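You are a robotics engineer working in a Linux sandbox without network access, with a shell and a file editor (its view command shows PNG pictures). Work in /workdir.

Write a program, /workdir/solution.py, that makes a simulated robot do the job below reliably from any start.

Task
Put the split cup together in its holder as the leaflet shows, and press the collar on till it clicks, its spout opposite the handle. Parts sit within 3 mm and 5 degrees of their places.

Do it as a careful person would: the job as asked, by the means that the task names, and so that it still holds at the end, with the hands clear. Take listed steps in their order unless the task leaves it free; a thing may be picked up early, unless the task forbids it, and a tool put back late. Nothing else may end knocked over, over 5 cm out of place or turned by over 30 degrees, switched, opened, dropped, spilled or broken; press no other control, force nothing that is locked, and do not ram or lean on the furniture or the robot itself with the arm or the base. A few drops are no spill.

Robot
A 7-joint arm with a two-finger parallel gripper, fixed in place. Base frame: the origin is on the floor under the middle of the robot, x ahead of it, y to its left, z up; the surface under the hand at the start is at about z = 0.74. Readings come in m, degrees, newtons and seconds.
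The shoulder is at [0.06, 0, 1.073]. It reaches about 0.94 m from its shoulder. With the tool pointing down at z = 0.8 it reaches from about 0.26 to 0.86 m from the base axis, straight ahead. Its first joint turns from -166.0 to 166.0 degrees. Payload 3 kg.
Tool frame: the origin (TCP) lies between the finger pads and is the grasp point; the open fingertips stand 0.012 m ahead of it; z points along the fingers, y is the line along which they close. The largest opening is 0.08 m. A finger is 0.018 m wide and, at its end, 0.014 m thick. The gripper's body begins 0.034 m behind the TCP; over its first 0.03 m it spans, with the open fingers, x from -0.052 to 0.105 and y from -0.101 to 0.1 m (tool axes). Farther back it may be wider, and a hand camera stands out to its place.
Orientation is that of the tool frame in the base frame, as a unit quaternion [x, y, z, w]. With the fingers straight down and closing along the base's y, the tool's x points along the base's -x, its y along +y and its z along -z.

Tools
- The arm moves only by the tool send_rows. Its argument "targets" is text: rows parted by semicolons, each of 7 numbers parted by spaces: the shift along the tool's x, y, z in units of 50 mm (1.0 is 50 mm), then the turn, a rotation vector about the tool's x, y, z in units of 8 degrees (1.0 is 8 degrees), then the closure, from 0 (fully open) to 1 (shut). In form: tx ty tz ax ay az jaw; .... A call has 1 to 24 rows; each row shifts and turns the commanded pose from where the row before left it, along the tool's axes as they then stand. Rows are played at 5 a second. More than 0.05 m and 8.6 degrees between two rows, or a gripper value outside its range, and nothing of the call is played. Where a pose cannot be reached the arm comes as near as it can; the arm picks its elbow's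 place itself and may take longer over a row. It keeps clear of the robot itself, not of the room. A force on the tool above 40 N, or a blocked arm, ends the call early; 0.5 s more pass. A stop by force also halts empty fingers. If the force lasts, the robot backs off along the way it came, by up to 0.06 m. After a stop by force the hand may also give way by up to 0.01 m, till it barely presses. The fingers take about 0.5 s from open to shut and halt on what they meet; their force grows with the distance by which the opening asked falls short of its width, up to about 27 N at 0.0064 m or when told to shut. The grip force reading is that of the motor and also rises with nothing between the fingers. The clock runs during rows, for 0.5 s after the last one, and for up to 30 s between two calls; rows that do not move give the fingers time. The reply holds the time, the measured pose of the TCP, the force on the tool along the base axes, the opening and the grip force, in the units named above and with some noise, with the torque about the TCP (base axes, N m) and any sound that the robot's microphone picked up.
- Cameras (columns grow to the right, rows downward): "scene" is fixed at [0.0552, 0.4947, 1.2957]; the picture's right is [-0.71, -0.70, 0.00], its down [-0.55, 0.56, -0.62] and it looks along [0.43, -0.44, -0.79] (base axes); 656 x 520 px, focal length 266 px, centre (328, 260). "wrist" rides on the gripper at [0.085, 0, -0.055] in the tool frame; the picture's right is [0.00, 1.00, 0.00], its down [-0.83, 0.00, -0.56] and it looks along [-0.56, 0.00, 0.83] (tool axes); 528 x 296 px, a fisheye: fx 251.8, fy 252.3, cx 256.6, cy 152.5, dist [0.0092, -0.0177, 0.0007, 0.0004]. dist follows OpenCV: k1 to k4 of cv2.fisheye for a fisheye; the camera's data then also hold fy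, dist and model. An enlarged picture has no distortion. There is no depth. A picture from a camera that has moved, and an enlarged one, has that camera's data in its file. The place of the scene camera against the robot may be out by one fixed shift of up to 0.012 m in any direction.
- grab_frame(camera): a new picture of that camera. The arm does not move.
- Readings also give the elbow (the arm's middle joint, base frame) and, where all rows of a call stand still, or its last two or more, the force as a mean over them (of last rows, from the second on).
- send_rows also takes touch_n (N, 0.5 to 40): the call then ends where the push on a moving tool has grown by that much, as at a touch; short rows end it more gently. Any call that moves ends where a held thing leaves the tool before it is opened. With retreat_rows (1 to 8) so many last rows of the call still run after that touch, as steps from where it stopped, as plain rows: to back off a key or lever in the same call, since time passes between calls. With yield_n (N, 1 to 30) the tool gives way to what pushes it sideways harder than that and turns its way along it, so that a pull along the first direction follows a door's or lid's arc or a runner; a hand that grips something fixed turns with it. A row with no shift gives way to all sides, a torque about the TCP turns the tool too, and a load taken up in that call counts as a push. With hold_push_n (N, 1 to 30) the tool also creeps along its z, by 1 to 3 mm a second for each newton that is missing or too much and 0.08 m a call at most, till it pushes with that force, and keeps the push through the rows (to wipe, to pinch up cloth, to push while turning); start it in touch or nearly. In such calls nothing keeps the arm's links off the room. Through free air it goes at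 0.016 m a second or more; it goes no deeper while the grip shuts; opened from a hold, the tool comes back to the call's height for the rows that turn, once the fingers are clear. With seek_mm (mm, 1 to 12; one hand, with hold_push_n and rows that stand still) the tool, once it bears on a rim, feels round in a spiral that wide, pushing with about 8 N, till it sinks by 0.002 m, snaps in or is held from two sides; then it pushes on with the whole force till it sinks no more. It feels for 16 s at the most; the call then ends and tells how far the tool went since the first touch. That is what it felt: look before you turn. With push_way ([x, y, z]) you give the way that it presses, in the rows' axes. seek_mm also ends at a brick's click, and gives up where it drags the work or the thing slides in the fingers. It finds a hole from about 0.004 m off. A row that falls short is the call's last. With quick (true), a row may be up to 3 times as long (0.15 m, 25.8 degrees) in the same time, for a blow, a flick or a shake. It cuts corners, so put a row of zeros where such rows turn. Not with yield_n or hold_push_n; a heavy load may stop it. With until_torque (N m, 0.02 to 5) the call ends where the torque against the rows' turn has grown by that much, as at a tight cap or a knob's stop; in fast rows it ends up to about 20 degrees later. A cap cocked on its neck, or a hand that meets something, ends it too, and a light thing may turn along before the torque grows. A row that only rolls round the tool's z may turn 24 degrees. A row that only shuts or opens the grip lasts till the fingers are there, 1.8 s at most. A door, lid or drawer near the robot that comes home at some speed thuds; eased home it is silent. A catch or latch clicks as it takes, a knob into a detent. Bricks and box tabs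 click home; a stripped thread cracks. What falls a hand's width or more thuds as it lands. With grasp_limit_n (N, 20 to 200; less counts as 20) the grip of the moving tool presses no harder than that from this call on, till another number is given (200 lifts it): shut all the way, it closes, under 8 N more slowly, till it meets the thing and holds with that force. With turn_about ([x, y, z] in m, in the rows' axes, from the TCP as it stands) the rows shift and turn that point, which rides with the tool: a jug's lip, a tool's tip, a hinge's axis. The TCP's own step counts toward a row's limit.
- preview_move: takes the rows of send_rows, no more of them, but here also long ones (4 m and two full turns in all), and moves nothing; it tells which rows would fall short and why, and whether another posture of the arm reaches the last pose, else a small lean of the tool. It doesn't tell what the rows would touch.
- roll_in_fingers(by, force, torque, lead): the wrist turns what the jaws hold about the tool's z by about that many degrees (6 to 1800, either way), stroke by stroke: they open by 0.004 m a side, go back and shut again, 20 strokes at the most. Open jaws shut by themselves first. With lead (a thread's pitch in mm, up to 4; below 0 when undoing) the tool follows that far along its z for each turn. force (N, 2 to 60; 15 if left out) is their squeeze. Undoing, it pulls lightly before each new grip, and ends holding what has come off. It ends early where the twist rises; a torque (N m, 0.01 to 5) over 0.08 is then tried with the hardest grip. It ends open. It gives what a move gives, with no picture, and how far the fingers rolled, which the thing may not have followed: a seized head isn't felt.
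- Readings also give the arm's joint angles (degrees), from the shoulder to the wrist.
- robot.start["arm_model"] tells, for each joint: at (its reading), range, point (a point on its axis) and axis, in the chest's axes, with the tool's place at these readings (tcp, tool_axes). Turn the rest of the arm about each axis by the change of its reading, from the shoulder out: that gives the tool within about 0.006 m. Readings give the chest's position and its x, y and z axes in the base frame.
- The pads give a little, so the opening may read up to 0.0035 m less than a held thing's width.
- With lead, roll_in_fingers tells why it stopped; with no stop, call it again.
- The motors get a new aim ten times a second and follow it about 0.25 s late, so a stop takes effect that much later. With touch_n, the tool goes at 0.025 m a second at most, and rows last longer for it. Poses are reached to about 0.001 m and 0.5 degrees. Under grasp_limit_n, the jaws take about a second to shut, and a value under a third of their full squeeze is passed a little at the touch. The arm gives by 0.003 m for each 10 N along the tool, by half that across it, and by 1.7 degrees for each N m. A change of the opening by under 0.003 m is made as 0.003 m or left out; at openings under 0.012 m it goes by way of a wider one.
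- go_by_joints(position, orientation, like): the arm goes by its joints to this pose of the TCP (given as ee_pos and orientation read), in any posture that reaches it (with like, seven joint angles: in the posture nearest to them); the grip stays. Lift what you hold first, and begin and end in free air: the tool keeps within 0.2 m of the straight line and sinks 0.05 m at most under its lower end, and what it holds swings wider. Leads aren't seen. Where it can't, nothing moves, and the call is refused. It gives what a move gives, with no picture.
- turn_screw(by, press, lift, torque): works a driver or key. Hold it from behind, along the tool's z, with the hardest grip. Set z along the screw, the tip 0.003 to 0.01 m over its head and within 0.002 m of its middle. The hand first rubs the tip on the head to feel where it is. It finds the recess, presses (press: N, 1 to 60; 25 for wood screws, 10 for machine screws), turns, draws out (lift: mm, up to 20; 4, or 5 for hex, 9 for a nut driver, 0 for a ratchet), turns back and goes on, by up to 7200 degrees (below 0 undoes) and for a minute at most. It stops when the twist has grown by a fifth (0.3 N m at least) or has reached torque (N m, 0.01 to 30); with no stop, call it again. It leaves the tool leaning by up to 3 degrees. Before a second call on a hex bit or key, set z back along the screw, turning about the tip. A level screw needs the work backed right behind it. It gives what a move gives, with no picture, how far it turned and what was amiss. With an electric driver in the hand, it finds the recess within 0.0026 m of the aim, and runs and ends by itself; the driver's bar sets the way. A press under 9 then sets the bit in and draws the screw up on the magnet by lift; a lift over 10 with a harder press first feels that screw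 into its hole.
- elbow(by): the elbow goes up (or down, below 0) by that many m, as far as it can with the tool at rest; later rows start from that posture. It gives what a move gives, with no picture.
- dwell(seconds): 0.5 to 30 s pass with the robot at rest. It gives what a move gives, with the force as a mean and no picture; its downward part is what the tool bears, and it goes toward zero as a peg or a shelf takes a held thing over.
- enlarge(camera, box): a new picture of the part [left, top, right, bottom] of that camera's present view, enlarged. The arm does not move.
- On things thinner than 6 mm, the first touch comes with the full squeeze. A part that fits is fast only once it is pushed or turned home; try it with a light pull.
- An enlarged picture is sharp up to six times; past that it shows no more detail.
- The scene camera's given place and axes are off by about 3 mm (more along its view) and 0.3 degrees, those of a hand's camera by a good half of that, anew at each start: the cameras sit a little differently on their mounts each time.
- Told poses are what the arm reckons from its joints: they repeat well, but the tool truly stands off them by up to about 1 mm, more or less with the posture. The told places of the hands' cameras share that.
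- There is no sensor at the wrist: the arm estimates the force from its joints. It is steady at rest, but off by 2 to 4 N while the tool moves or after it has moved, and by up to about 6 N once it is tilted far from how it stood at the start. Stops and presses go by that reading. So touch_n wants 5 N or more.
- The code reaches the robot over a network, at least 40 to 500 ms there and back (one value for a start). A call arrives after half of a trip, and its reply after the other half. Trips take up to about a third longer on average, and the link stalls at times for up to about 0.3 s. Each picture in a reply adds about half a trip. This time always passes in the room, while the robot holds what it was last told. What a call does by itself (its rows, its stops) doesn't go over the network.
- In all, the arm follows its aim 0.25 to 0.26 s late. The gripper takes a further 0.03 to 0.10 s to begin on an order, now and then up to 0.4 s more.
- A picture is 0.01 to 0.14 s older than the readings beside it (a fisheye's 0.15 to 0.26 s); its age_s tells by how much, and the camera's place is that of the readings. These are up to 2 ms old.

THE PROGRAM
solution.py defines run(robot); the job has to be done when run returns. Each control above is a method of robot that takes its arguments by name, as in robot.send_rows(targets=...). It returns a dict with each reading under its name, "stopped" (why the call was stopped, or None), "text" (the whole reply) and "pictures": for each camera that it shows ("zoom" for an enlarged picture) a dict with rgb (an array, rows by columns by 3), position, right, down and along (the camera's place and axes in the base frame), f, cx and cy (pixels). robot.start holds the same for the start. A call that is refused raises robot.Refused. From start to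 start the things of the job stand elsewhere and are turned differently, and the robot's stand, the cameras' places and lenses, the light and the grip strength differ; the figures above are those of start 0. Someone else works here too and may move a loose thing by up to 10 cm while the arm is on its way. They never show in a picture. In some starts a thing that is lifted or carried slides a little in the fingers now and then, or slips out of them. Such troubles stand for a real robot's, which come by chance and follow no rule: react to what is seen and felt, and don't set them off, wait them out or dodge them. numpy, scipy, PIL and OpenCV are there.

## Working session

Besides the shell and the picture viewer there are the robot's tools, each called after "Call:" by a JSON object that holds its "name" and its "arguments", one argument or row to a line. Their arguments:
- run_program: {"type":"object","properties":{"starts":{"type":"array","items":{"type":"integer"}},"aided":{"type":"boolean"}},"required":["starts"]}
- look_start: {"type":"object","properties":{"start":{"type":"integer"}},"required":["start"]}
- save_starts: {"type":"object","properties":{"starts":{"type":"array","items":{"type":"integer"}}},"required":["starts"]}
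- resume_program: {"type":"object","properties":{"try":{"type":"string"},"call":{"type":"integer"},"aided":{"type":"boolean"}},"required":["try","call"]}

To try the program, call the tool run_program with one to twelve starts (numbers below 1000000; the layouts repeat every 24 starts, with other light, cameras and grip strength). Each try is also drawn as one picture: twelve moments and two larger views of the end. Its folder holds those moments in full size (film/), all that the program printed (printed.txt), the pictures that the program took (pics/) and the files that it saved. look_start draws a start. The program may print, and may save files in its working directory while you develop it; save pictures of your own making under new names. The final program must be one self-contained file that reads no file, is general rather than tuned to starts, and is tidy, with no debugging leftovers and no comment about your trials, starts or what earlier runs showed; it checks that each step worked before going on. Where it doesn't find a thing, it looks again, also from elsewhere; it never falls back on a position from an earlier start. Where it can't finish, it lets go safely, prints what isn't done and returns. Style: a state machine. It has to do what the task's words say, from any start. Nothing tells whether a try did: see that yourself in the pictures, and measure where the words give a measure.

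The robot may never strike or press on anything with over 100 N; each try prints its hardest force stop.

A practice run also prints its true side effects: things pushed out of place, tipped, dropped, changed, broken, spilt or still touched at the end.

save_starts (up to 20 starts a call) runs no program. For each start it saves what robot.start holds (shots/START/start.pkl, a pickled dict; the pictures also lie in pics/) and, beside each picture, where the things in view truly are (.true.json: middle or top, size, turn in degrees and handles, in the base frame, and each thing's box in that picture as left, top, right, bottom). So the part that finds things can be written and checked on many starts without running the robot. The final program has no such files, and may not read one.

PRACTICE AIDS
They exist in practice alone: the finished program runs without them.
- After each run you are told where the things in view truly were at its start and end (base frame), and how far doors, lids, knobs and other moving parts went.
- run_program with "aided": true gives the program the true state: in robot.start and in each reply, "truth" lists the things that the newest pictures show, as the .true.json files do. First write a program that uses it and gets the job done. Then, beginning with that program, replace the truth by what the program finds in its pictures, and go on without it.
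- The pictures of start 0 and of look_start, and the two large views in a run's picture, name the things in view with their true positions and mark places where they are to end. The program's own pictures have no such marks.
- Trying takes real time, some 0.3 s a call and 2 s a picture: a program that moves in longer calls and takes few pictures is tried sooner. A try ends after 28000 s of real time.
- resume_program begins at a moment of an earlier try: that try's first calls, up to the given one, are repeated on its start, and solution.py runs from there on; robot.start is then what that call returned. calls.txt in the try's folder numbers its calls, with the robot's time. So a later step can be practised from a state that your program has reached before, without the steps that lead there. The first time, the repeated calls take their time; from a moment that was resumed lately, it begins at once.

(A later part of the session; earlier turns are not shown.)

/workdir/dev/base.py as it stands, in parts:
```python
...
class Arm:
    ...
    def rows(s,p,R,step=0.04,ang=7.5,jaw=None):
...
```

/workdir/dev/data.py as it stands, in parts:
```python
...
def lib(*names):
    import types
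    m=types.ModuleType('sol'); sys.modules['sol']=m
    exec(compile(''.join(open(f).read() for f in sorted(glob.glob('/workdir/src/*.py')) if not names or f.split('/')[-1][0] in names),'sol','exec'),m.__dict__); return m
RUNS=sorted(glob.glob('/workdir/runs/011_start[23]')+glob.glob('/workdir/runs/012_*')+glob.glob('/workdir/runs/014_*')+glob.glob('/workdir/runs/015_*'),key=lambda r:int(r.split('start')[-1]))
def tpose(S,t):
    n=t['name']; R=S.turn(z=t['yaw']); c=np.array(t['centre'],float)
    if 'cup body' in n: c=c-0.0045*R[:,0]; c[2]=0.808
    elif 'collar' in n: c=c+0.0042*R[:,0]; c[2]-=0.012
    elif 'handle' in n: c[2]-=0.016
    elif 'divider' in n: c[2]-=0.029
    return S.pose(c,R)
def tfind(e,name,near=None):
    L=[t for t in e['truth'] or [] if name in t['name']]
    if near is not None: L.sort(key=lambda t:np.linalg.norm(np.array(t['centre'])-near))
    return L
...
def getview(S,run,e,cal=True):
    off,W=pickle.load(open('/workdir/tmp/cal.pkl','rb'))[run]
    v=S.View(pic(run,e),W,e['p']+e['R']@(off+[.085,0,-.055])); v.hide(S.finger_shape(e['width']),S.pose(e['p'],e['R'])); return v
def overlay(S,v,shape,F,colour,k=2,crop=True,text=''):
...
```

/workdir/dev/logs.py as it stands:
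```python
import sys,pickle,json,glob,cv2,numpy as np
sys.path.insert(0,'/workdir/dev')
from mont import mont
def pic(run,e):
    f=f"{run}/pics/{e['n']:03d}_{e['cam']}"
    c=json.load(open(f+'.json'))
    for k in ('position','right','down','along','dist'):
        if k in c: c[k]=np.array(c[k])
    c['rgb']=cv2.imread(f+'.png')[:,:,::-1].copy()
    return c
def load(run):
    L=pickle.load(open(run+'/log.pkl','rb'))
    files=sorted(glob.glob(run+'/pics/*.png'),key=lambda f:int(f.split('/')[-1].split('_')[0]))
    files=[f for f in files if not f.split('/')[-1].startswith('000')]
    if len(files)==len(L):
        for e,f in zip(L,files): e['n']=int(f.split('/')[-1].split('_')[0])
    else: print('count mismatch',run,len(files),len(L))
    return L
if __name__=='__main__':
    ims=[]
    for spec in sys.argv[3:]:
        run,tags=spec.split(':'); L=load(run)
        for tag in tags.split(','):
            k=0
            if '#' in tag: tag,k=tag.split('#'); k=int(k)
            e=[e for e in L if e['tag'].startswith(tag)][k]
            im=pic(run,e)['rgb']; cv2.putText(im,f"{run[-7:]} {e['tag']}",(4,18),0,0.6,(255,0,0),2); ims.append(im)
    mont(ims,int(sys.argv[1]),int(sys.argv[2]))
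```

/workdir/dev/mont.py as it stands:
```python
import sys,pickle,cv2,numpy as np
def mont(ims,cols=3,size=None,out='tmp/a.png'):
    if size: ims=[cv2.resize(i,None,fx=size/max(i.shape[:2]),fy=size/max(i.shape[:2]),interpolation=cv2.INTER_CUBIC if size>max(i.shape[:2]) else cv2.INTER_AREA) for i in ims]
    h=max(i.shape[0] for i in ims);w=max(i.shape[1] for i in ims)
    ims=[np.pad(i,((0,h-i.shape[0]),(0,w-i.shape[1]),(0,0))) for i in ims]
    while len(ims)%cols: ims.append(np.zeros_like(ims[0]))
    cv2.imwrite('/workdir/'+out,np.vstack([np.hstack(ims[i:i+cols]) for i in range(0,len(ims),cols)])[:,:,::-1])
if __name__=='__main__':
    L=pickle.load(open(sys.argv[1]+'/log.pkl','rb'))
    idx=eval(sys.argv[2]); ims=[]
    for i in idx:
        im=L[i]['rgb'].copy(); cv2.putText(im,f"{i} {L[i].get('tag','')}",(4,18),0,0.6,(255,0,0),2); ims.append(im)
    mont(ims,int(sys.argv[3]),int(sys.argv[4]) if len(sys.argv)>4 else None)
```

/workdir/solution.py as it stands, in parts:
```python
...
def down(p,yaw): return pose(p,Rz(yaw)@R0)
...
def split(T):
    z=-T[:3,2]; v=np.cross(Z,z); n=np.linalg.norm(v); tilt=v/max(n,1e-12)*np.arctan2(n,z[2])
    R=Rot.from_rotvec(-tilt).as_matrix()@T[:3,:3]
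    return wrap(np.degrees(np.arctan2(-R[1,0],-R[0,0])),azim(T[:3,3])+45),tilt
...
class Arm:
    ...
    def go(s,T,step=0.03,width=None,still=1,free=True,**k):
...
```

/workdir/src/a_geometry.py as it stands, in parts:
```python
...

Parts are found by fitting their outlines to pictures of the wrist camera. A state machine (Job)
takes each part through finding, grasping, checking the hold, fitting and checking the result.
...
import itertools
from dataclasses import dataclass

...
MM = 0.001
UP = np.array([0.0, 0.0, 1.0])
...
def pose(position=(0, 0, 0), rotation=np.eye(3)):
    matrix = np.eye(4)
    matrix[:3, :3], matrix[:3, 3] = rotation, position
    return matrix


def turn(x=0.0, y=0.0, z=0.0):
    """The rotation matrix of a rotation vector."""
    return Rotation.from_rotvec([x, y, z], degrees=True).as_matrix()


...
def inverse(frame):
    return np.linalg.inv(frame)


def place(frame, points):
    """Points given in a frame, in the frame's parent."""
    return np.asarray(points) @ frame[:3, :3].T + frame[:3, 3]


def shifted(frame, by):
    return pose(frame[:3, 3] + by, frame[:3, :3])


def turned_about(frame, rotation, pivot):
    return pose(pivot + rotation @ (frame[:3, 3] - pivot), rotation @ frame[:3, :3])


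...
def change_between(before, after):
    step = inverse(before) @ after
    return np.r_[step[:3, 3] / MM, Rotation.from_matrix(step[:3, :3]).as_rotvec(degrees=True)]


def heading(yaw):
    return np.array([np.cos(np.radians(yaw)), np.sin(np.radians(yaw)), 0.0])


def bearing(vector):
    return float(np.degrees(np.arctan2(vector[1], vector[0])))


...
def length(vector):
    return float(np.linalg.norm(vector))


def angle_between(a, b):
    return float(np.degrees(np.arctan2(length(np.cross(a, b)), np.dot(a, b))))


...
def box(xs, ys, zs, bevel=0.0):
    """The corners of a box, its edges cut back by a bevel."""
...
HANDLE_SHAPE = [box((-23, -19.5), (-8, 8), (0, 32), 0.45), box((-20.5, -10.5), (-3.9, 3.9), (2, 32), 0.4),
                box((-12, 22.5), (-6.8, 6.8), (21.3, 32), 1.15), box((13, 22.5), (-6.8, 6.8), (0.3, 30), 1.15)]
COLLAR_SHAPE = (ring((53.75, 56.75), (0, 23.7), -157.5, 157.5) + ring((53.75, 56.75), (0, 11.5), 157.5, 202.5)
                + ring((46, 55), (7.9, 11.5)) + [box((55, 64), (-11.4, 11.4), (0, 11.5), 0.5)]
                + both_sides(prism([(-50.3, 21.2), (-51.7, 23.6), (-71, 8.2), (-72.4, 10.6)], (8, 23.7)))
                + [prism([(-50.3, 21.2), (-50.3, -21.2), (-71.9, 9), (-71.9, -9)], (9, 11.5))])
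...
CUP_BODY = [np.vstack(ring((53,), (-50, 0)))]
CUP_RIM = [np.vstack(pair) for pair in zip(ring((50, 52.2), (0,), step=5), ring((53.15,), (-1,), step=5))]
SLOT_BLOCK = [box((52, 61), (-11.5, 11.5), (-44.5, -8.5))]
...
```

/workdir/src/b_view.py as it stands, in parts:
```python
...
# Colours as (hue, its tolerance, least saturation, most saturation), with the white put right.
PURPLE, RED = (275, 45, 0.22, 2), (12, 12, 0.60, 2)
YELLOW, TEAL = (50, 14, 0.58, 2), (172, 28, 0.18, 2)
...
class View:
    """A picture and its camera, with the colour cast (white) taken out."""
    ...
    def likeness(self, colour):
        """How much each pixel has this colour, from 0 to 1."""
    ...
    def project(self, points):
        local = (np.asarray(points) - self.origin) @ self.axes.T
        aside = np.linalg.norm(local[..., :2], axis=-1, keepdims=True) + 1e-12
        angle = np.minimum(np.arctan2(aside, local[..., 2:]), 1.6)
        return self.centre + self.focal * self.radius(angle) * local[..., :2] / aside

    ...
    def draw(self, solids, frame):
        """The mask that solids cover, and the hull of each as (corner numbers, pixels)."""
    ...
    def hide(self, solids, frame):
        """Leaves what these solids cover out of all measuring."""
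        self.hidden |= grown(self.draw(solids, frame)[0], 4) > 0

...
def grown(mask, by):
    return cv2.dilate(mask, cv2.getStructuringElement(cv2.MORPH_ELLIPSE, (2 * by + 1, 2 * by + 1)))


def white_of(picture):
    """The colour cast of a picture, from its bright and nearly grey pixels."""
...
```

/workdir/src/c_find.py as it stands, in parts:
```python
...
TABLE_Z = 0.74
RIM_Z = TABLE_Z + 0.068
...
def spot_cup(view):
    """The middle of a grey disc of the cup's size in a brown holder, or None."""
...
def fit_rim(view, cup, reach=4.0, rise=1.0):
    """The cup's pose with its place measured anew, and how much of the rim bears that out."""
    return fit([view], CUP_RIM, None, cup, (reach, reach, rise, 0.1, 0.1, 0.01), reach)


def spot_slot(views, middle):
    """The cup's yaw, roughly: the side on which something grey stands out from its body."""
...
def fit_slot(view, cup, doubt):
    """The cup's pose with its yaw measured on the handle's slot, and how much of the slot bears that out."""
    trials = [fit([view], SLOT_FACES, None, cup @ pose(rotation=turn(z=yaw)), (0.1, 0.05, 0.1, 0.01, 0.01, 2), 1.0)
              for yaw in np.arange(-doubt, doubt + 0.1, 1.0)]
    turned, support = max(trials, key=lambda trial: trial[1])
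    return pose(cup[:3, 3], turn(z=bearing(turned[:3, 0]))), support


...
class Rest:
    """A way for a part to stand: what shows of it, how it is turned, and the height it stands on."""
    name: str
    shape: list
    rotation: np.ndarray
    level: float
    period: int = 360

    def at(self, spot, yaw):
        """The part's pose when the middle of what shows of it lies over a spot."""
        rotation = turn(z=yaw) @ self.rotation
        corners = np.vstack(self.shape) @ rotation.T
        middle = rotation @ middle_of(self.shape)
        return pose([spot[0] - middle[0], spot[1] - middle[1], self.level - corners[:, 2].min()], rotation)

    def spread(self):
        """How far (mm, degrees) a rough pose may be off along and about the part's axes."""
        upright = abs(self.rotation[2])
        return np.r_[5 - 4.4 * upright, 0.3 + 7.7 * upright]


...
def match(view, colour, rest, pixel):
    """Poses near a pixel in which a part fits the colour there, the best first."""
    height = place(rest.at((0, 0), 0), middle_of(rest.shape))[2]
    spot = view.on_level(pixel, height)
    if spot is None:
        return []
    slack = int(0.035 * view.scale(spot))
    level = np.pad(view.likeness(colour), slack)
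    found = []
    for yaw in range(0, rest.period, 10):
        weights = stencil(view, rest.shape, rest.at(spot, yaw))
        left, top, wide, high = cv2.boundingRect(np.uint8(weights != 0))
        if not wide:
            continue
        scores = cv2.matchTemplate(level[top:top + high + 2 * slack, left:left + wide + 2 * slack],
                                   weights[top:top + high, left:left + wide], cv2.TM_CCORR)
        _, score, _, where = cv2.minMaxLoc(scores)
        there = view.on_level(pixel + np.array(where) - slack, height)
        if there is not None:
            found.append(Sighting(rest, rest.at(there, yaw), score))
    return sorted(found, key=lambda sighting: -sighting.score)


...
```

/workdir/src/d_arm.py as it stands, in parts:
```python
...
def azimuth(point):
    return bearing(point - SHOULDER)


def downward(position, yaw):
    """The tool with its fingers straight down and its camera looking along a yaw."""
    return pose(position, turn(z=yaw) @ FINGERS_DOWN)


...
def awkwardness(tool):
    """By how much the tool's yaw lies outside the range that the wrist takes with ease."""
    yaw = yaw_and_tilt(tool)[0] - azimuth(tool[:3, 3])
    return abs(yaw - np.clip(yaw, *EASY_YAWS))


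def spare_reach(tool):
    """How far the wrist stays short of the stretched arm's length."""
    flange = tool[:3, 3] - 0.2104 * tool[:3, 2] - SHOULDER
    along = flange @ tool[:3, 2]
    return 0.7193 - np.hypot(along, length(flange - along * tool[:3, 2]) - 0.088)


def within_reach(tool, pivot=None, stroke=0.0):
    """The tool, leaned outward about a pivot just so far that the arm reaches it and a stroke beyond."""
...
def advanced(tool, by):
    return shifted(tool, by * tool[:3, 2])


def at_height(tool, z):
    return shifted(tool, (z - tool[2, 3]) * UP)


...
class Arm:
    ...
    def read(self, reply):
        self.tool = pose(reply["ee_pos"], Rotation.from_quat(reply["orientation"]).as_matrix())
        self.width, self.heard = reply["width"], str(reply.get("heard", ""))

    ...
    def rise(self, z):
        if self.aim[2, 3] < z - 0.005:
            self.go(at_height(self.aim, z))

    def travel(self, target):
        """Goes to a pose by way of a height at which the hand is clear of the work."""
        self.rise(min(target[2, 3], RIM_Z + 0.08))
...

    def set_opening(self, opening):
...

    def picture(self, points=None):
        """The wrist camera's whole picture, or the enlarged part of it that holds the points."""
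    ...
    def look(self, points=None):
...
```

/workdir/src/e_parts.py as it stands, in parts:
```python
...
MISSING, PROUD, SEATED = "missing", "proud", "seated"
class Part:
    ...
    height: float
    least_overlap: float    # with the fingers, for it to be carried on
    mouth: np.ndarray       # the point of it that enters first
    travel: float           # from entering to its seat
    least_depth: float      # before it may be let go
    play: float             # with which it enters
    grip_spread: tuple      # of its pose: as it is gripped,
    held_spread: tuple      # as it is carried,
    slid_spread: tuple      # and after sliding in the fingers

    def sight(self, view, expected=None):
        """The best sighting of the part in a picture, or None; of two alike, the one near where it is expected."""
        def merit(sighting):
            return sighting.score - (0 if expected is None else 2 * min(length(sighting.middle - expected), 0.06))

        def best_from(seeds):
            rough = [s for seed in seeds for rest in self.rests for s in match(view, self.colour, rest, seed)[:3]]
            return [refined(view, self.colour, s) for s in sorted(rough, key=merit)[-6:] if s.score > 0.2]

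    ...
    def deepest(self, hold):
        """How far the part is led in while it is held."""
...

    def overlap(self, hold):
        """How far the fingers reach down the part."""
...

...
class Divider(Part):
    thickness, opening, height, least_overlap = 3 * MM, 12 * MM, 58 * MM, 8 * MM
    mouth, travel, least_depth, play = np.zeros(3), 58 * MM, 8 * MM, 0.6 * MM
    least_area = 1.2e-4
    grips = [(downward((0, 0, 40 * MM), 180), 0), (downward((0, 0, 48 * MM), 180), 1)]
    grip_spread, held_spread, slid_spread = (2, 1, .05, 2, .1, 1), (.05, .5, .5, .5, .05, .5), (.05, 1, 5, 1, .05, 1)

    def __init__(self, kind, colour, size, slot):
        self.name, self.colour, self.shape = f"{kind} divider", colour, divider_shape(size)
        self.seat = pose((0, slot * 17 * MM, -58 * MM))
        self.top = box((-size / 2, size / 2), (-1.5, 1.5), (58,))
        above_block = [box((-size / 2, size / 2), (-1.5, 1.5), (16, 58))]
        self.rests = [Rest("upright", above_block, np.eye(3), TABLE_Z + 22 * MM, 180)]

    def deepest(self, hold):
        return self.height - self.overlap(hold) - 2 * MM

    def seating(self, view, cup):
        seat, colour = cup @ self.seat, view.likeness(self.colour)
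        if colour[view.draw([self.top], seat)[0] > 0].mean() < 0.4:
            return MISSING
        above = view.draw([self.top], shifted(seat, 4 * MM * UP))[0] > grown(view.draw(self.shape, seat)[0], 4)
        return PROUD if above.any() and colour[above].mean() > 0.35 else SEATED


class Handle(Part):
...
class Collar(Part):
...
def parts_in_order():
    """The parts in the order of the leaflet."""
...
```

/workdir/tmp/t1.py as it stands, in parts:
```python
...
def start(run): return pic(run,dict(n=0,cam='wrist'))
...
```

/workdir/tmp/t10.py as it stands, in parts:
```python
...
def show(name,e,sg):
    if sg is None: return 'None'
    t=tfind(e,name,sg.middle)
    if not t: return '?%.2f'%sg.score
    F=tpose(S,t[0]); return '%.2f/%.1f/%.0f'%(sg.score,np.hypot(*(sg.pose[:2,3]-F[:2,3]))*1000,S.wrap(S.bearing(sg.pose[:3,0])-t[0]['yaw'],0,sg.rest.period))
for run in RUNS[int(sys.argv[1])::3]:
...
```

```bash
cd /workdir && cat > tmp/t11.py <<'E'
import sys; sys.path.insert(0,'dev')
from data import *
S=lib(); P=S.parts_in_order(); ims=[]
for st,tag,p in((14,'hover long',P[0]),(20,'hover long',P[0]),(20,'survey',P[0]),(13,'survey',P[1])):
    run=[r for r in RUNS if r.endswith('start%d'%st)][0]; L=load(run); e=[e for e in L if e['tag'].startswith(tag)][-1]; v=getview(S,run,e)
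    sg=p.sight(v); k=2 if 'hover' in tag else 5
    a=overlay(S,v,sg.rest.shape,sg.pose,p.colour,k=k,crop=False); b=cv2.cvtColor(cv2.resize((v.likeness(p.colour)*255).astype(np.uint8),None,fx=k,fy=k),cv2.COLOR_GRAY2RGB)
    if tag=='survey':
        c=(v.project(sg.middle)*k).astype(int); a,b=[x[max(c[1]-300,0):c[1]+300,max(c[0]-300,0):c[0]+300] for x in(a,b)]
    ims+=[a,b]
    px=v.project(sg.middle).astype(int); print(v.hsv[px[1],px[0]])
mont(ims,4,400)
E
python3 tmp/t11.py
```

```text
[18.92  0.77  0.65]
[19.42  0.79  0.67]
[23.04  0.93  0.31]
[176.03   0.32   0.52]
```

View /workdir/tmp/a.png

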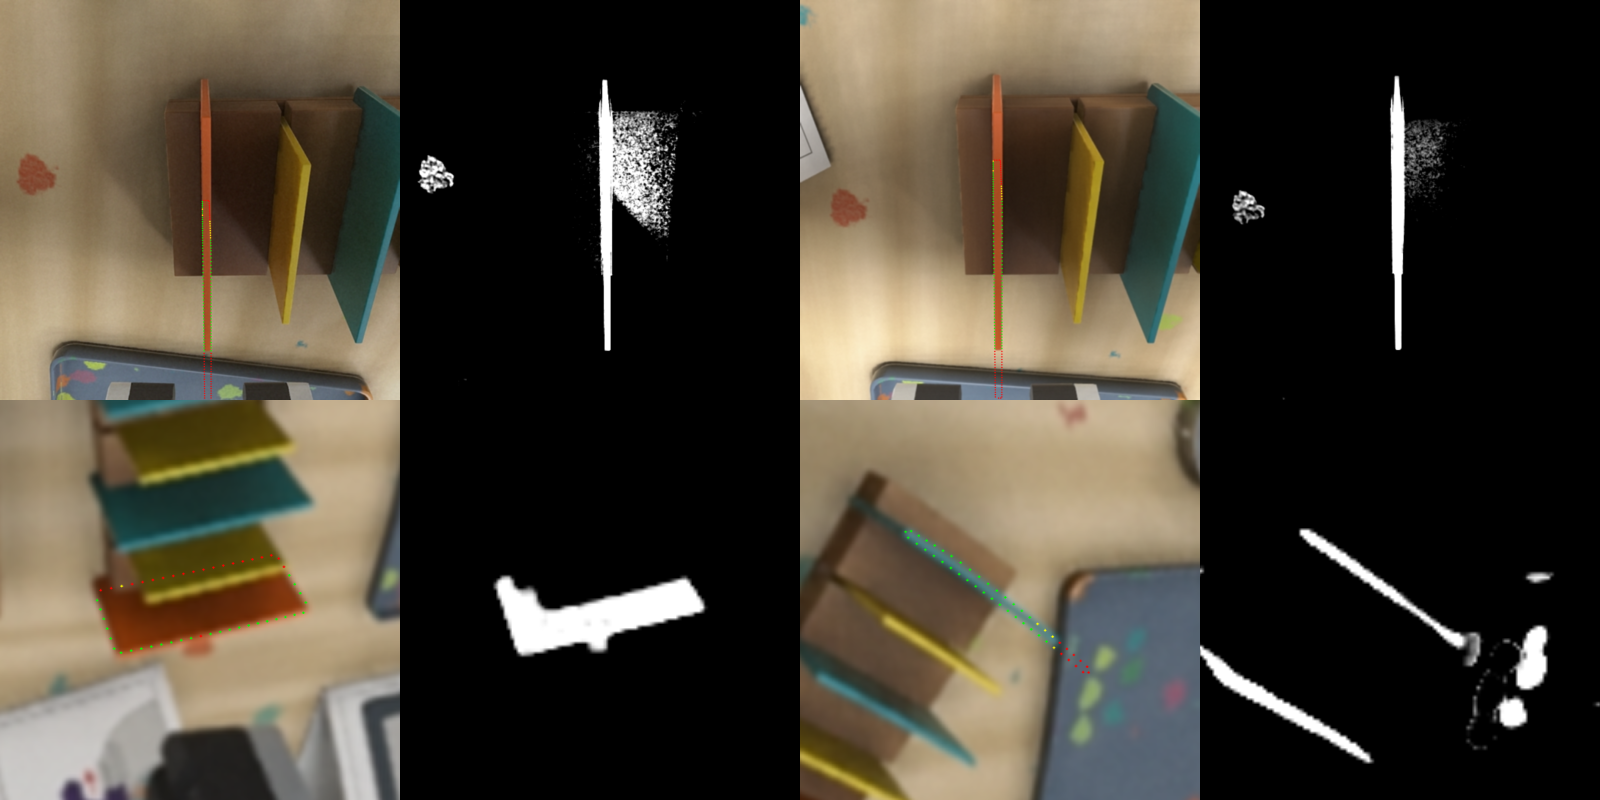

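```bash
cd /workdir && cat > tmp/t12.py <<'E'
import sys; sys.path.insert(0,'dev')
from data import *
S=lib(); P=S.parts_in_order(); p=P[0]; rows=[]
for run in RUNS:
    L=load(run); e=[e for e in L if e['tag'].startswith('hover long')][0]; v=getview(S,run,e); F=tpose(S,tfind(e,'long div')[0])
    F,_=S.fit([v],p.shape,p.colour,F,(3,3,.05,1,.1,3),3)
    m=v.draw(p.shape,F)[0]; inner=cv2.erode(m,np.ones((5,5)))>0; band=S.grown(m,25)>S.grown(m,5)
    e=[e for e in L if e['tag'].startswith('done long')]
    r=[np.percentile(v.hsv[inner][:,1],5),np.percentile(v.hsv[inner][:,0],95),np.percentile(v.hsv[band][:,1],97)]
    if e:
        v=getview(S,run,e[0]); F=tpose(S,tfind(e[0],'long div')[0]); m=(v.draw([p.top],F)[0]>0)&(v.likeness((12,20,.4,2))>.5); r.append(np.median(v.hsv[m][:,1]))
    rows.append(r)
print(np.array(rows).T)
E
python3 tmp/t12.py
```

```text
[[ 0.6   0.72  0.71  0.67  0.66  0.66  0.64  0.61  0.64  0.64  0.67  0.65  0.68  0.68  0.62  0.65  0.65  0.65  0.67  0.65  0.66  0.65  0.66]
 [20.94 20.37 20.07 19.86 19.9  19.29 20.08 23.56 19.65 19.42 19.93 21.17 19.93 20.06 18.9  20.06 20.25 20.34 19.31 19.99 20.17 19.67 18.89]
 [ 0.57  0.6   0.59  0.7   0.65  0.6   0.6   0.64  0.58  0.59  0.53  0.65  0.64  0.68  0.51  0.63  0.62  0.55  0.63  0.61  0.66  0.54  0.54]
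 [ 0.72  0.74  0.74  0.77  0.77  0.74  0.74  0.76  0.74  0.73  0.75  0.76  0.76  0.74  0.75  0.75  0.74  0.76  0.77  0.77  0.76  0.73  0.74]]
```

```bash
cd /workdir && python3 - <<'E'
p='/workdir/src/c_find.py'; s=open(p).read()
s=s.replace('''    period: int = 360
''','''    yaws: range = range(0, 360, 10)
''').replace("for yaw in range(0, rest.period, 10):","for yaw in rest.yaws:")
open(p,'w').write(s)
p='/workdir/src/e_parts.py'; s=open(p).read()
s=s.replace("TABLE_Z + 22 * MM, 180)]","TABLE_Z + 22 * MM, range(0, 180, 3))]")
s=s.replace('''    slid_spread: tuple      # and after sliding in the fingers
''','''    slid_spread: tuple      # and after sliding in the fingers
    alike = (0,)            # turns that leave it the same
''').replace('''    least_area = 1.2e-4
''','''    least_area, alike = 1.2e-4, (0, 180)
''')
open(p,'w').write(s)
p='/workdir/src/b_view.py'; s=open(p).read()
s=s.replace("(12, 12, 0.60, 2)","(12, 12, 0.62, 2)")
open(p,'w').write(s)
E
sed -i 's/sg.rest.period/sg.rest.yaws.stop/' tmp/t10.py
cat > src/f_job.py <<'E'


# ---------------------------------------------------------------- choosing and measuring a hold

HOVER_Z = RIM_Z + 0.05
CARRY_GAP = 35 * MM
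TOUCH_N = 10


def surroundings(solids, frame, margin):
    """The corners of a box around solids, for a picture to take in."""
    corners = np.vstack(solids)
    return place(frame, box(*zip(corners.min(0) / MM - margin, corners.max(0) / MM + margin)))


def clearance(tool, opening, points):
    """How far the hand stays from points; below 0 it meets them."""
    gap = opening / 2 / MM
    hand = [((-10, -gap - 15, -99), (10, gap + 15, 12)), ((-10, -gap - 32, -99), (10, gap + 32, -12)),
            ((-52, -101, -99), (35, 101, -34)), ((35, -25, -99), (105, 25, -34))]
    local = place(inverse(tool), points) / MM
    return min(np.maximum(low - local, local - high).max(1).min() for low, high in hand) * MM


def squeezed(hold, grip):
    """A part's pose in the tool once the fingers have centred it and laid its faces flat to their own."""
    faces = hold @ grip
    twist = turn(*np.degrees(np.cross(faces[:3, 1], (0, 1, 0))))
    return shifted(turned_about(hold, twist, faces[:3, 3]), np.array([0, -faces[1, 3], 0]))


@dataclass
class Plan:
    """How a part is to be taken: where it stands, and the grip on it."""
    stand: np.ndarray
    grip: np.ndarray

    @property
    def tool(self):
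        return within_reach(self.stand @ self.grip)


# ---------------------------------------------------------------- the job

class Job:
    """The state machine. Each state is a method that does one step, checks it and returns the next state."""
    MOST_VISITS = 16
    LOOKOUTS = [(0, 0), (0, 0.17), (0, -0.17), (-0.15, 0), (0, 0.33), (0, -0.33)]
    NUDGES = [(0, 0), (0, 0), (1, 0), (-1, 0), (0, 1), (0, -1), (2, 1), (-2, -1), (2, -1), (-2, 1), (0, 2), (0, -2)]

    def __init__(self, robot):
        self.arm = Arm(robot)
        self.todo = parts_in_order()
        self.hints = self.places_to_look(robot.start)
        self.cup = self.sighting = self.plan = self.hold = None
        self.clicked = False
        self.visits, self.failed_grips, self.false_sightings = Counter(), [], []

    @property
    def part(self):
        return self.todo[0]

    def run(self):
        state = self.survey
        while state:
            self.visits[state] += 1
            try:
                state = state() if self.visits[state] <= self.MOST_VISITS else self.give_up()
            except (Mishap, self.arm.robot.Refused):
                state = self.recover

    # -------- the cup

    @staticmethod
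    def places_to_look(start):
        """Where the first pictures show the cup, then places all round the robot's front."""
        spots = [spot_cup(View(picture, white_of(picture))) for picture in start["pictures"].values()]
        ahead = azimuth(np.array(start["ee_pos"]))
        arc = [SHOULDER + 0.62 * heading(np.clip(ahead + by, -130, 130)) for by in (0, 35, -35, 70, -70)]
        return [spot for spot in spots if spot is not None] + arc

    def overlook(self, spot, beyond=0.0, left=0.0):
        """Takes the camera high above a spot of the table, or a little off it."""
        spot = spot + beyond * heading(azimuth(spot)) + left * heading(azimuth(spot) + 90)
        self.arm.travel(at_height(downward(spot - 0.14 * heading(azimuth(spot)), azimuth(spot)), TABLE_Z + 0.28))

    def view_cup(self, yaw, back=0.0):
        """A close picture of the cup, looking along a yaw."""
        middle = self.cup[:3, 3]
        tool = downward(middle + 0.085 * UP - 0.02 * heading(azimuth(middle)) - back * heading(yaw), yaw)
        self.arm.travel(tool)
        return self.arm.look(surroundings(CUP_RIM + SLOT_BLOCK, self.cup, 25 + back / MM / 2))

    def survey(self):
        if not self.hints:
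            return self.give_up
        self.overlook(self.hints.pop(0))
        spot = spot_cup(self.arm.look())
        if spot is not None:
            self.overlook(spot)
            self.arm.white = white_of(self.arm.picture())
            spot = spot_cup(self.arm.look())
        if spot is None:
            return self.survey
        self.cup = pose(spot)
        return self.gauge

    def gauge(self):
        """Measures the rim from three sides, which gives the cup's place and the camera's in the hand."""
        arm, views, turns, rims = self.arm, [], [], []
        for by in (0, -90, 90):
            views.append(self.view_cup(azimuth(self.cup[:3, 3]) + by))
            rim, support = fit_rim(views[-1], fit_rim(views[-1], self.cup, 14, 3)[0], 4, 3)
            if support < 0.6:
                return self.survey
            self.cup = at_height(pose(rim[:3, 3]), RIM_Z)
            turns.append(arm.tool[:3, :3])
            rims.append(rim[:3, 3] - RIM_Z * UP)
        unknowns = np.vstack([np.c_[np.eye(3)[:, :2], -rotation] for rotation in turns])
        x, y, *offset = np.linalg.lstsq(unknowns, np.concatenate(rims), rcond=None)[0]
        arm.mount = arm.mount + offset
        for view, rotation in zip(views, turns):
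            view.origin = view.origin + rotation @ offset
        self.cup = pose((x, y, RIM_Z), turn(z=spot_slot(views, (x, y, RIM_Z))))
        return self.inspect

    def remeasure_cup(self, view):
        """The cup has a little play in its holder. Keeps what is known of it where it doesn't show well."""
        rim, support = fit_rim(view, self.cup, 2, 0.3)
        if support > 0.7:
            self.cup = pose((*rim[:2, 3], RIM_Z), self.cup[:3, :3])

    def inspect(self):
        """Looks into the cup and turns to the first part that isn't in its seat."""
        view = self.view_cup(bearing(-self.cup[:3, 0]), back=0.025)
        if not isinstance(self.part, Collar):
            self.remeasure_cup(view)
            if Handle().seating(view, self.cup) == MISSING:
                turned, support = fit_slot(view, self.cup, 5)
                self.cup = turned if support > 0.65 else self.cup
        while self.todo:
            seating = self.part.seating(view, self.cup)
            if seating == MISSING:
                return self.find
            if seating == PROUD:
                return self.push_home
            if isinstance(self.part, Collar) and not self.clicked:
                return self.press
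            self.todo.pop(0)
            self.visits, self.failed_grips, self.false_sightings = Counter(), [], []
        return self.finish

    # -------- taking a part

    def sight_part(self, view, expected=None):
        """Looks for the part outside the cup, and apart from other things of its colour."""
        view.hide(CUP_BODY, self.cup)
        if isinstance(self.part, Collar):
            view.hide(HANDLE_SHAPE, self.cup @ Handle.seat)
        if isinstance(self.part, Handle):
            collar = Collar().sight(view)
            if collar and collar.score > 0.6:
                view.hide(COLLAR_SHAPE, collar.pose)
        return self.part.sight(view, expected)

    def find(self):
        for beyond, left in self.LOOKOUTS:
            self.overlook(self.cup[:3, 3], beyond, left)
            view = self.arm.look()
            for false in self.false_sightings[:-1]:
                view.hide(false.rest.shape, false.pose)
            self.sighting = self.sight_part(view)
            if self.sighting and self.sighting.score > 0.4:
                return self.approach
        return self.give_up

    def obstacles(self):
        """Points along the top edges of what stands in the hand's way."""
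        side = np.linspace(-68, 68, 15)
        holder = [(x, y, -50) for a in side for b in (-68, 68) for x, y in ((a, b), (b, a))]
        points = [*CUP_RIM, *SLOT_BLOCK, np.array(holder) * MM]
        if isinstance(self.part, Collar):
            points.append(place(Handle.seat, np.vstack(HANDLE_SHAPE)))
        return place(self.cup, np.vstack(points))

    def best_plan(self):
        """The grip that the arm reaches, here and at the cup, with the most room for the hand."""
        part, obstacles = self.part, self.obstacles()

        def cost(plan):
            take, put = plan.stand @ plan.grip, self.cup @ part.seat @ plan.grip
            strain = sum(awkwardness(tool) / 5 + max(0.01 - spare_reach(tool), 0) * 100 - spare_reach(tool)
                         for tool in (take, put))
            squeeze = max(0.012 - clearance(plan.tool, part.opening, obstacles), 0) * 400
            failures = sum(length(change_between(take, tool)) < 6 for tool in self.failed_grips)
            return strain + squeeze + 2 * failures + length(change_between(take, self.arm.tool)) / 2000

        plans = [(Plan(self.sighting.pose @ pose(rotation=turn(z=yaw)), grip), drawback)
                 for grip, drawback in part.grips for yaw in part.alike]
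        return min(plans, key=lambda plan: cost(plan[0]) + plan[1])[0]

    def approach(self):
        """Hovers over the part and looks closely, till it is where the hand expects it."""
        arm, last = self.arm, self.sighting
        hover = at_height(self.best_plan().tool, HOVER_Z)
        arm.opening = self.part.opening
        arm.travel(hover)
        self.sighting = self.sight_part(arm.look(surroundings(last.rest.shape, last.pose, 20)), last.middle)
        if not self.sighting or self.sighting.score < 0.6:
            self.false_sightings.append(last)
            return self.find
        self.plan = self.best_plan()
        miss = change_between(hover, at_height(self.plan.tool, HOVER_Z))
        return self.grasp if length(miss[:3]) < 12 and length(miss[3:]) < 12 else self.approach

    def holding(self):
        return -3 * MM < self.arm.width - self.part.thickness < 2 * MM and self.arm.width > 0.8 * MM

    def view_held(self):
        return self.arm.look(surroundings(self.part.shape, self.arm.tool @ self.hold + 0, 12))

    def let_go(self):
        """Opens the fingers and draws them back."""
        self.hold = None
        self.arm.set_opening(self.part.opening)
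        self.arm.go(advanced(self.arm.aim, -0.03))
        self.arm.rise(HOVER_Z)

    def grasp(self):
        arm, part, tool = self.arm, self.part, self.plan.tool
        arm.go(advanced(tool, tool[2, 3] - HOVER_Z + 0.01))
        arm.go(tool, step=0.005, touch=TOUCH_N)
        if arm.tool[2, 3] < tool[2, 3] + 2.5 * MM:
            arm.set_opening(0)
            self.hold = squeezed(inverse(arm.tool) @ self.plan.stand, self.plan.grip)
            if self.holding():
                found, support = fit([self.view_held()], part.shape, part.colour, arm.tool @ self.hold,
                                     part.grip_spread, 3)
                if support > 0.45:
                    self.hold = squeezed(inverse(arm.tool) @ found, self.plan.grip)
                    return self.lift
        self.failed_grips.append(self.plan.stand @ self.plan.grip)
        self.let_go()
        return self.find

    def measure_hold(self, view):
        """Measures the part in the fingers, where it may have slid down. Tells whether it is still there."""
        part, held = self.part, self.arm.tool @ self.hold
        found, support = fit([view], part.shape, part.colour, held, part.held_spread, 2)
        slid = max((fit([view], part.shape, part.colour, shifted(held, -drop * MM * held[:3, 2]), part.slid_spread, 3)
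                    for drop in (2, 8, 14, 20)), key=lambda trial: trial[1])
        if slid[1] > support + 0.08:
            found, support = slid
        self.hold = inverse(self.arm.tool) @ found
        return self.holding() and support > 0.4

    def carry_height(self):
        """The tool's height at which the held part is clear of the cup and of the other parts."""
        lowest = place(self.arm.tool @ self.hold, np.vstack(self.part.shape))[:, 2].min()
        return self.arm.tool[2, 3] + RIM_Z + CARRY_GAP - lowest

    def lift(self):
        self.arm.go(advanced(self.arm.aim, -0.025), step=0.008)
        self.arm.rise(self.carry_height())
        if self.measure_hold(self.view_held()) and self.part.overlap(self.hold) > self.part.least_overlap:
            return self.align
        return self.put_back if self.holding() else self.recover

    def put_back(self):
        """Sets a part that is badly held down where it stood, to take it anew."""
        tool = within_reach(self.plan.stand @ inverse(self.hold), self.plan.stand[:3, 3])
        self.arm.rise(self.carry_height())
        self.arm.go(at_height(advanced(tool, -0.03), self.carry_height()))
        self.arm.go(advanced(tool, -0.03), step=0.01, touch=TOUCH_N)
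        self.arm.go(advanced(tool, 1 * MM), step=0.004, touch=TOUCH_N, pressing=True)
        self.let_go()
        return self.find

    # -------- fitting it

    def entry(self):
        """The tool's pose at which the held part just enters, the point that does, and how far to go on."""
        part, jams = self.part, self.visits[self.insert] - 1
        nudge = np.array(self.NUDGES[jams % len(self.NUDGES)] if jams > 0 else (0, 0)) * 0.7 * MM
        entry = self.cup @ shifted(part.seat, np.r_[nudge, part.travel])
        upright, mouth, depth = entry @ inverse(self.hold), place(entry, part.mouth), part.deepest(self.hold)
        if spare_reach(advanced(upright, depth)) < 0.004:
            depth = min(depth, part.least_depth + 5 * MM)
        return within_reach(upright, mouth, depth), mouth, depth

    def align(self):
        """Carries the part over its seat and measures both once more."""
        arm, part = self.arm, self.part
        arm.rise(self.carry_height())
        above = self.entry()[0]
        arm.go(advanced(above, -CARRY_GAP - (RIM_Z - (above @ self.hold)[2, 3])))
        if not self.measure_hold(self.view_held()):
            return self.put_back if self.holding() else self.recover
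        view = arm.look(surroundings(CUP_RIM + SLOT_BLOCK, self.cup, 8))
        view.hide(part.shape, arm.tool @ self.hold)
        self.remeasure_cup(view)
        return self.insert

    def insert(self):
        """Leads the part in, and lets go only once it has sunk far enough to stay."""
        arm, part = self.arm, self.part
        tool, mouth, depth = self.entry()
        arm.go(advanced(tool, -CARRY_GAP))
        for attempt in range(5):
            if attempt:
                arm.go(advanced(tool, -6 * MM))
            if arm.go(advanced(tool, -2.5 * MM), step=0.004, touch=TOUCH_N):
                break
            miss = (place(arm.tool @ self.hold, part.mouth) - mouth) @ tool[:3, :2]
            if length(miss) < part.play:
                break
        arm.go(advanced(tool, depth), step=0.003, touch=TOUCH_N, pressing=True)
        if (place(arm.tool @ self.hold, part.mouth) - mouth) @ tool[:3, 2] < part.least_depth:
            arm.go(advanced(tool, -0.02), step=0.01)
            return self.align
        self.let_go()
        return self.inspect

    def push_home(self):
        """Pushes a part that stands proud down with shut fingers."""
        arm, seat = self.arm, self.cup @ self.part.seat
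        top = place(seat, self.part.height * UP)
        tool = within_reach(downward(top + FINGERTIP * UP, bearing(-seat[:3, 0])), top)
        arm.opening = 0
        arm.travel(shifted(tool, 0.065 * UP))
        arm.go(shifted(tool, -1 * MM * UP), step=0.004, touch=15, pressing=True)
        arm.rise(RIM_Z + 0.08)
        return self.inspect

    def press(self):
        """Presses on the collar's ledge, with one finger on either side, a little harder each time till it clicks."""
        arm, ledge = self.arm, place(self.cup @ Collar.seat, 11.5 * MM * UP)
        yaw = azimuth(ledge) + 45 * ((self.visits[self.press] - 1) % 4)
        tool = within_reach(downward(ledge + FINGERTIP * UP, yaw), ledge)
        arm.opening = 71 * MM
        arm.travel(shifted(tool, 0.05 * UP))
        arm.go(shifted(tool, 0.02 * UP))
        arm.go(shifted(tool, -8 * MM * UP), step=0.003, touch=6, pressing=True)
        for stroke in (7, 2, 2, 2, 2):
            self.clicked = self.clicked or "snap" in arm.heard
            if not self.clicked:
                arm.go(shifted(arm.aim, -stroke * MM * UP), step=0.002, pressing=True)
        self.clicked = self.clicked or "snap" in arm.heard
        arm.rise(RIM_Z + 0.08)
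        return self.inspect

    # -------- ends and mishaps

    def recover(self):
        """After a blocked move or a slip: backs off, and finds out how things stand."""
        self.arm.rise(RIM_Z + 0.08)
        if self.hold is not None and self.holding():
            return self.align
        self.hold = None
        return self.survey if self.cup is None else self.inspect

    def finish(self):
        self.arm.rise(RIM_Z + 0.15)
        print("Done: the dividers and the handle are in their seats, and the collar has clicked.")

    def give_up(self):
        with suppress(Mishap, self.arm.robot.Refused):
            if self.hold is not None:
                self.put_back()
        with suppress(Mishap, self.arm.robot.Refused):
            self.arm.rise(RIM_Z + 0.15)
        print("Not done:", ", ".join(part.name for part in self.todo))


def run(robot):
    Job(robot).run()
E
sed -i 's/^from dataclasses import dataclass/from collections import Counter\nfrom contextlib import suppress\nfrom dataclasses import dataclass/' src/a_geometry.py
sed -i 's/self.arm.tool @ self.hold + 0, 12/self.arm.tool @ self.hold, 12/' src/f_job.py
cat > dev/tail.py <<'E'


# ======== dev logging (not part of the final program)
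import io as _io, contextlib as _cl, pickle as _pk, traceback as _tb
_LOG=[]; _ST=dict(state='',job=None,t=0,truth=None,n=0)
np.set_printoptions(precision=2,suppress=True,linewidth=200)
def _r(x,k=2): return np.round(np.asarray(x,float),k).tolist()
class _Robot:
    def __init__(s,r): s.r=r; s.start=r.start; s.Refused=r.Refused
    def __getattr__(s,name):
        def call(**k):
            try: rep=getattr(s.r,name)(**k)
            except s.Refused as e: print('   REFUSED',name,e); raise
            _ST['n']+=1; _ST['t']=rep.get('time',_ST['t']); _ST['rep']=rep if 'ee_pos' in rep else _ST.get('rep')
            if rep.get('heard'): print('   HEARD',rep['heard'],rep.get('contact_force'))
            if rep.get('stopped') and 'as much as was asked' not in rep['stopped']: print('   STOP',rep['stopped'],rep['ee_pos'],rep['contact_force'])
            if name in('grab_frame','enlarge'):
                j=_ST['job']; a=j.arm; _ST['truth']=rep.get('truth')
                _LOG.append(dict(n=_ST['n'],cam=k['camera'] if name=='grab_frame' else 'zoom',tag=_ST['state'],p=a.tool[:3,3].copy(),R=a.tool[:3,:3].copy(),width=a.width,truth=rep.get('truth'),time=_ST['t'],mount=a.mount.copy(),white=a.white.copy(),cup=j.cup,hold=j.hold))
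            return rep
        return call
def _wrap_state(name):
    f=getattr(Job,name)
    def g(self):
        _ST['state']=name+' '+(self.part.name if self.todo else ''); print('%s #%d t%.0f'%(_ST['state'],_ST['n'],_ST['t']))
        r=f(self)
        if name in('gauge','inspect') and self.cup is not None: print('   cup',_r(self.cup[:2,3]*1000,1),_r(bearing(self.cup[:3,0])),'mount',_r((self.arm.mount-CAMERA_MOUNT)*1000,1))
        if name in('find','approach') and self.sighting: print('   sight',self.sighting.rest.name,_r(self.sighting.middle*1000,0),_r(bearing(self.sighting.pose[:3,0]),0),_r(self.sighting.score))
        if name=='approach' and self.plan: print('   grip',_r(self.plan.grip[:3,3]*1000,0),_r(bearing(-self.plan.grip[:3,0]),0),'lean',_r(angle_between(-UP,self.plan.tool[:3,2]),1))
        if name in('grasp','lift','align') and self.hold is not None: print('   hold',_r(change_between(inverse(self.plan.grip),self.hold),1),'w',self.arm.width,'sup',_r(_ST.get('sup',0)),'ov',_r(self.part.overlap(self.hold)*1000,1))
        return r
    g.__name__=name; setattr(Job,name,g)
for _n in 'survey gauge inspect find approach grasp lift put_back align insert push_home press recover give_up finish right_up'.split():
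    if hasattr(Job,_n): _wrap_state(_n)
_fit=fit
def fit(*a,**k):
    r=_fit(*a,**k)
    if a[2] is not None: _ST.setdefault('sups',[]).append(r[1]); _ST['sup']=max(_ST['sups'])
    return r
_look=Arm.look
def _look2(self,*a,**k):
    _ST['sups']=[]; return _look(self,*a,**k)
Arm.look=_look2
_go=Arm.go
def _go2(self,target,*a,**k):
    r=_go(self,target,*a,**k); j=_ST['job']; d=change_between(within_reach(target),self.tool)
    if _ST['state'].startswith('insert') and j.hold is not None and k.get('touch'):
        m=place(inverse(j.cup@j.part.seat)@self.tool@j.hold,j.part.mouth)-j.part.mouth-j.part.travel*UP
        print('   mouth',_r(m*1000,1),'touch' if r else '',_r(change_between(j.cup@j.part.seat,self.tool@j.hold)[3:],1))
    elif r: print('   touch',_r(d[:3],1),_ST['rep']['contact_force'])
    elif not k.get('pressing') and length(d[:3])>3: print('   OFF',_r(d,1),_ST['rep']['joint angles'])
    return r
Arm.go=_go2
def run(robot):
    b=_io.StringIO()
    try:
        with _cl.redirect_stdout(b):
            _ST['job']=j=Job(_Robot(robot)); j.run(); print('END t%.0f calls %d'%(_ST['t'],_ST['n']))
    except Exception: b.write(_tb.format_exc())
    finally: open('out.txt','w').write(b.getvalue()); _pk.dump(_LOG,open('log.pkl','wb')); print(*b.getvalue().splitlines()[-2:])
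E
cat > dev/build.sh <<'E'
#!/bin/sh
# dev/build.sh [final]
cd /workdir; cat src/*.py > solution.py
[ "$1" = final ] || cat dev/tail.py >> solution.py
python3 -c "import solution" && rm -rf __pycache__; wc -l solution.py
E
chmod +x dev/build.sh; dev/build.sh; python3 tmp/t10.py 0 | cut -c1-165
```

```text
1149 solution.py
t1 0.81/3.3/-2 0.86/2.4/0 0.80/0.6/-1 0.88/1.1/0 0.87/2.5/-0 1s | 0.77/2.2/0 0.85/2.7/0 0.86/3.6/0 0.98/0.3/0 0.94/1.5/-0 6s | smmmmmm ssmmmmm sssmmmm ssssmmm sssssm
t4 0.54/4.5/-2 0.92/1.4/0 0.83/2.3/-1 0.88/1.9/-0 0.89/0.8/0 1s | 0.73/1.8/-0 0.85/1.8/-0 0.83/4.6/-0 0.96/1.6/-0 0.95/1.1/-0 5s | smmmmmm ssmmmmm sssmmmm ssssmmm ss
t7 0.85/3.7/-0 0.81/0.4/0 0.72/1.8/-0 0.89/1.5/-1 0.87/1.3/1 1s | 0.80/0.4/0 0.88/1.1/0 0.85/0.9/0 0.99/0.7/-0 0.92/1.0/-0 5s | smmmmmm ssmmmmm sssmmmm ssssmmm sssss
10 0.86/3.0/-2 0.91/1.7/-1 0.88/1.3/-1 0.83/0.6/-1 0.86/0.3/-1 1s | 0.78/1.5/-0 0.88/1.1/-0 0.84/1.1/-0 0.78/0.6/0 0.94/0.6/-0 5s | smmmmmm ssmmmmm sssmmmm ssssmmm s
13 0.88/5.0/-1 0.66/5.0/-1 0.78/3.5/1 0.86/1.3/-178 0.89/0.8/2 1s | 0.82/1.1/0 0.91/1.2/0 0.85/1.3/0 0.98/1.3/1 0.96/0.3/0 5s | smmmmmm ssmmmmm sssmmmm ssssmmm sssss
16 0.67/3.0/-2 0.86/0.1/-1 0.81/2.4/-2 0.78/0.9/0 0.85/1.6/-1 1s | 0.79/0.4/-0 0.87/0.5/-0 0.84/0.4/-0 0.99/0.4/-0 0.96/0.3/-0 5s | smmmmmm ssmmmmm sssmmmm ssssmmm s
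19 0.54/0.4/-0 0.93/0.9/1 0.64/7.3/0 0.86/1.0/0 0.86/0.6/-3 1s | 0.78/0.7/0 0.87/0.7/0 0.85/0.4/0 0.99/0.5/0 0.95/0.6/1 5s | smmmmmm ssmmmmm sssmmmm ssssmmm sssssmm 
22 0.65/3.1/-2 0.89/1.7/-0 0.91/1.8/-0 0.89/1.2/-1 0.85/2.5/-2 1s | 0.79/0.9/0 0.87/1.5/0 0.83/0.5/-0 0.98/0.5/-1 0.96/0.6/-0 5s | smmmmmm smsmmmm smssmmm smsssmm sm
```

Call:
{"name": "run_program", "arguments": {
  "starts": [0],
  "aided": true
}}

```text
start 0: the program ran to its end; ended at 292 s after 198 calls; force stops 0; side effects: none; picture: runs/016_start0/film.png
truly, at the start (base frame, m): short divider middle [0.355, 0.499, 0.775], turned -53.0 degrees; medium divider middle [0.279, 0.44, 0.775], turned -53.0 degrees; long divider middle [0.381, 0.518, 0.775], turned -53.0 degrees; medium divider middle [0.33, 0.479, 0.775], turned -53.0 degrees; short divider middle [0.304, 0.46, 0.775], turned -53.0 degrees; slide-in handle middle [0.503, 0.245, 0.756], turned -30.0 degrees; spout collar middle [0.593, 0.287, 0.752], turned -47.0 degrees; split cup body middle [0.457, 0.373, 0.777], turned -45.0 degrees; slotted block middle [0.33, 0.479, 0.751], turned -53.0 degrees; split cup leaflet middle [0.648, 0.547, 0.873], turned -39.0 degrees; drip tray middle [0.182, 0.67, 0.747], turned -45.0 degrees; pouring strainer middle [0.058, 0.546, 0.757], turned -45.0 degrees
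truly, at the end (base frame, m): short divider middle [0.43, 0.352, 0.779], turned -45.0 degrees; medium divider middle [0.466, 0.388, 0.779], turned -45.0 degrees; long divider middle [0.454, 0.377, 0.779], turned -45.0 degrees; medium divider middle [0.441, 0.365, 0.779], turned -45.0 degrees; short divider middle [0.477, 0.401, 0.779], turned -45.0 degrees; slide-in handle middle [0.509, 0.323, 0.782], turned -45.0 degrees; spout collar middle [0.451, 0.38, 0.812], turned -45.0 degrees; split cup body middle [0.457, 0.374, 0.777], turned -45.0 degrees; slotted block middle [0.33, 0.479, 0.751], turned -53.0 degrees; split cup leaflet middle [0.648, 0.547, 0.873], turned -39.0 degrees
Done: the dividers and the handle are in their seats, and the collar has clicked. END t292 calls 198
```

```bash
cd /workdir && cat runs/016_start0/out.txt | cut -c1-140 | awk 'NR<=34 || NR>100'; wc -l src/*.py
```

```text
survey long divider #0 t0
gauge long divider #5 t4
   cup [454.2, 375.8] -45.0 mount [-0.1, -0.5, 0.6]
inspect long divider #12 t18
   cup [454.2, 375.6] -45.13 mount [-0.1, -0.5, 0.6]
find long divider #14 t19
   sight upright [379.0, 515.0, 783.0] 126.0 0.7
approach long divider #16 t23
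   sight upright [382.0, 517.0, 783.0] 127.0 0.69
   grip [0.0, 0.0, 40.0] 180.0 lean 0.1
grasp long divider #18 t27
   hold [0.2, 0.0, 0.2, 0.0, -0.0, 0.0] w 0.0027 sup 0.7 ov 30.2
lift long divider #22 t34
   hold [0.2, 0.2, -0.2, 0.1, -0.0, 0.2] w 0.0027 sup 0.82 ov 29.8
align long divider #25 t37
   hold [0.2, 0.2, 0.0, 0.1, -0.0, 0.2] w 0.0027 sup 0.68 ov 30.0
insert long divider #28 t40
   mouth [-0.2, 0.4, 2.1]  [0.1, 0.2, 0.1]
   mouth [0.0, 0.5, -25.1]  [0.1, 0.2, 0.1]
inspect long divider #34 t50
   cup [454.2, 375.9] -45.34 mount [-0.1, -0.5, 0.6]
find medium divider #37 t53
   sight upright [278.0, 439.0, 783.0] 127.0 0.9
approach medium divider #39 t57
   sight upright [281.0, 439.0, 783.0] 127.0 0.88
   grip [0.0, 0.0, 40.0] 180.0 lean 0.1
grasp medium divider #41 t60
   hold [-1.2, -0.0, -0.2, -0.0, 0.1, 0.0] w 0.0027 sup 0.88 ov 29.8
lift medium divider #45 t68
   hold [-1.2, 0.2, -0.5, 0.1, 0.1, 0.2] w 0.0027 sup 0.83 ov 29.5
align medium divider #48 t71
   hold [-1.2, 0.1, -0.1, -0.0, 0.1, 0.2] w 0.0027 sup 1.0 ov 29.9
insert medium divider #51 t74
   mouth [-0.7, 0.5, 2.3]  [-0.0, 0.2, 0.1]
insert handle #151 t216
   mouth [0.6, -0.5, 2.9]  [-0.1, -0.1, -0.1]
   mouth [0.3, 0.0, 2.4]  [-0.1, -0.1, -0.1]
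   mouth [-0.3, 0.1, 3.0]  [-0.0, 0.4, 0.1]
   mouth [-0.4, 0.5, -32.7] touch [-0.0, 0.4, -0.1]
inspect handle #161 t232
   cup [453.4, 376.0] -44.95 mount [-0.1, -0.5, 0.6]
find collar #165 t240
   sight upright [592.0, 287.0, 751.0] -45.0 0.88
approach collar #167 t244
   sight upright [593.0, 287.0, 752.0] -47.0 0.96
   grip [0.0, -55.0, 24.0] -180.0 lean 0.1
grasp collar #169 t248
   hold [0.9, 0.0, -0.1, -0.0, -0.4, 0.0] w 0.003 sup 0.9 ov 11.6
lift collar #173 t256
   hold [-0.0, -0.3, -0.1, -0.1, 0.1, 0.3] w 0.003 sup 0.93 ov 11.7
align collar #176 t259
   hold [0.1, -1.4, -6.9, -1.4, 0.1, 0.4] w 0.0029 sup 0.95 ov 6.2
insert collar #179 t262
   mouth [0.5, 0.0, 2.5]  [-0.0, 0.1, -0.1]
   mouth [0.0, 0.1, 2.8]  [-0.0, 0.1, -0.1]
   mouth [-0.1, -0.2, -5.1] touch [-0.0, -0.0, -0.1]
inspect collar #186 t273
   cup [453.4, 376.0] -44.95 mount [-0.1, -0.5, 0.6]
press collar #189 t275
   touch [-0.3, 0.2, -9.2] [-0.9, -0.2, 2.0]
   HEARD snap [-5.2, -4.8, 22.0]
inspect collar #195 t287
   cup [453.4, 376.0] -44.95 mount [-0.1, -0.5, 0.6]
finish  #197 t291
Done: the dividers and the handle are in their seats, and the collar has clicked.
END t292 calls 198
  137 src/a_geometry.py
  187 src/b_view.py
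  133 src/c_find.py
  136 src/d_arm.py
  120 src/e_parts.py
  376 src/f_job.py
 1089 total
```

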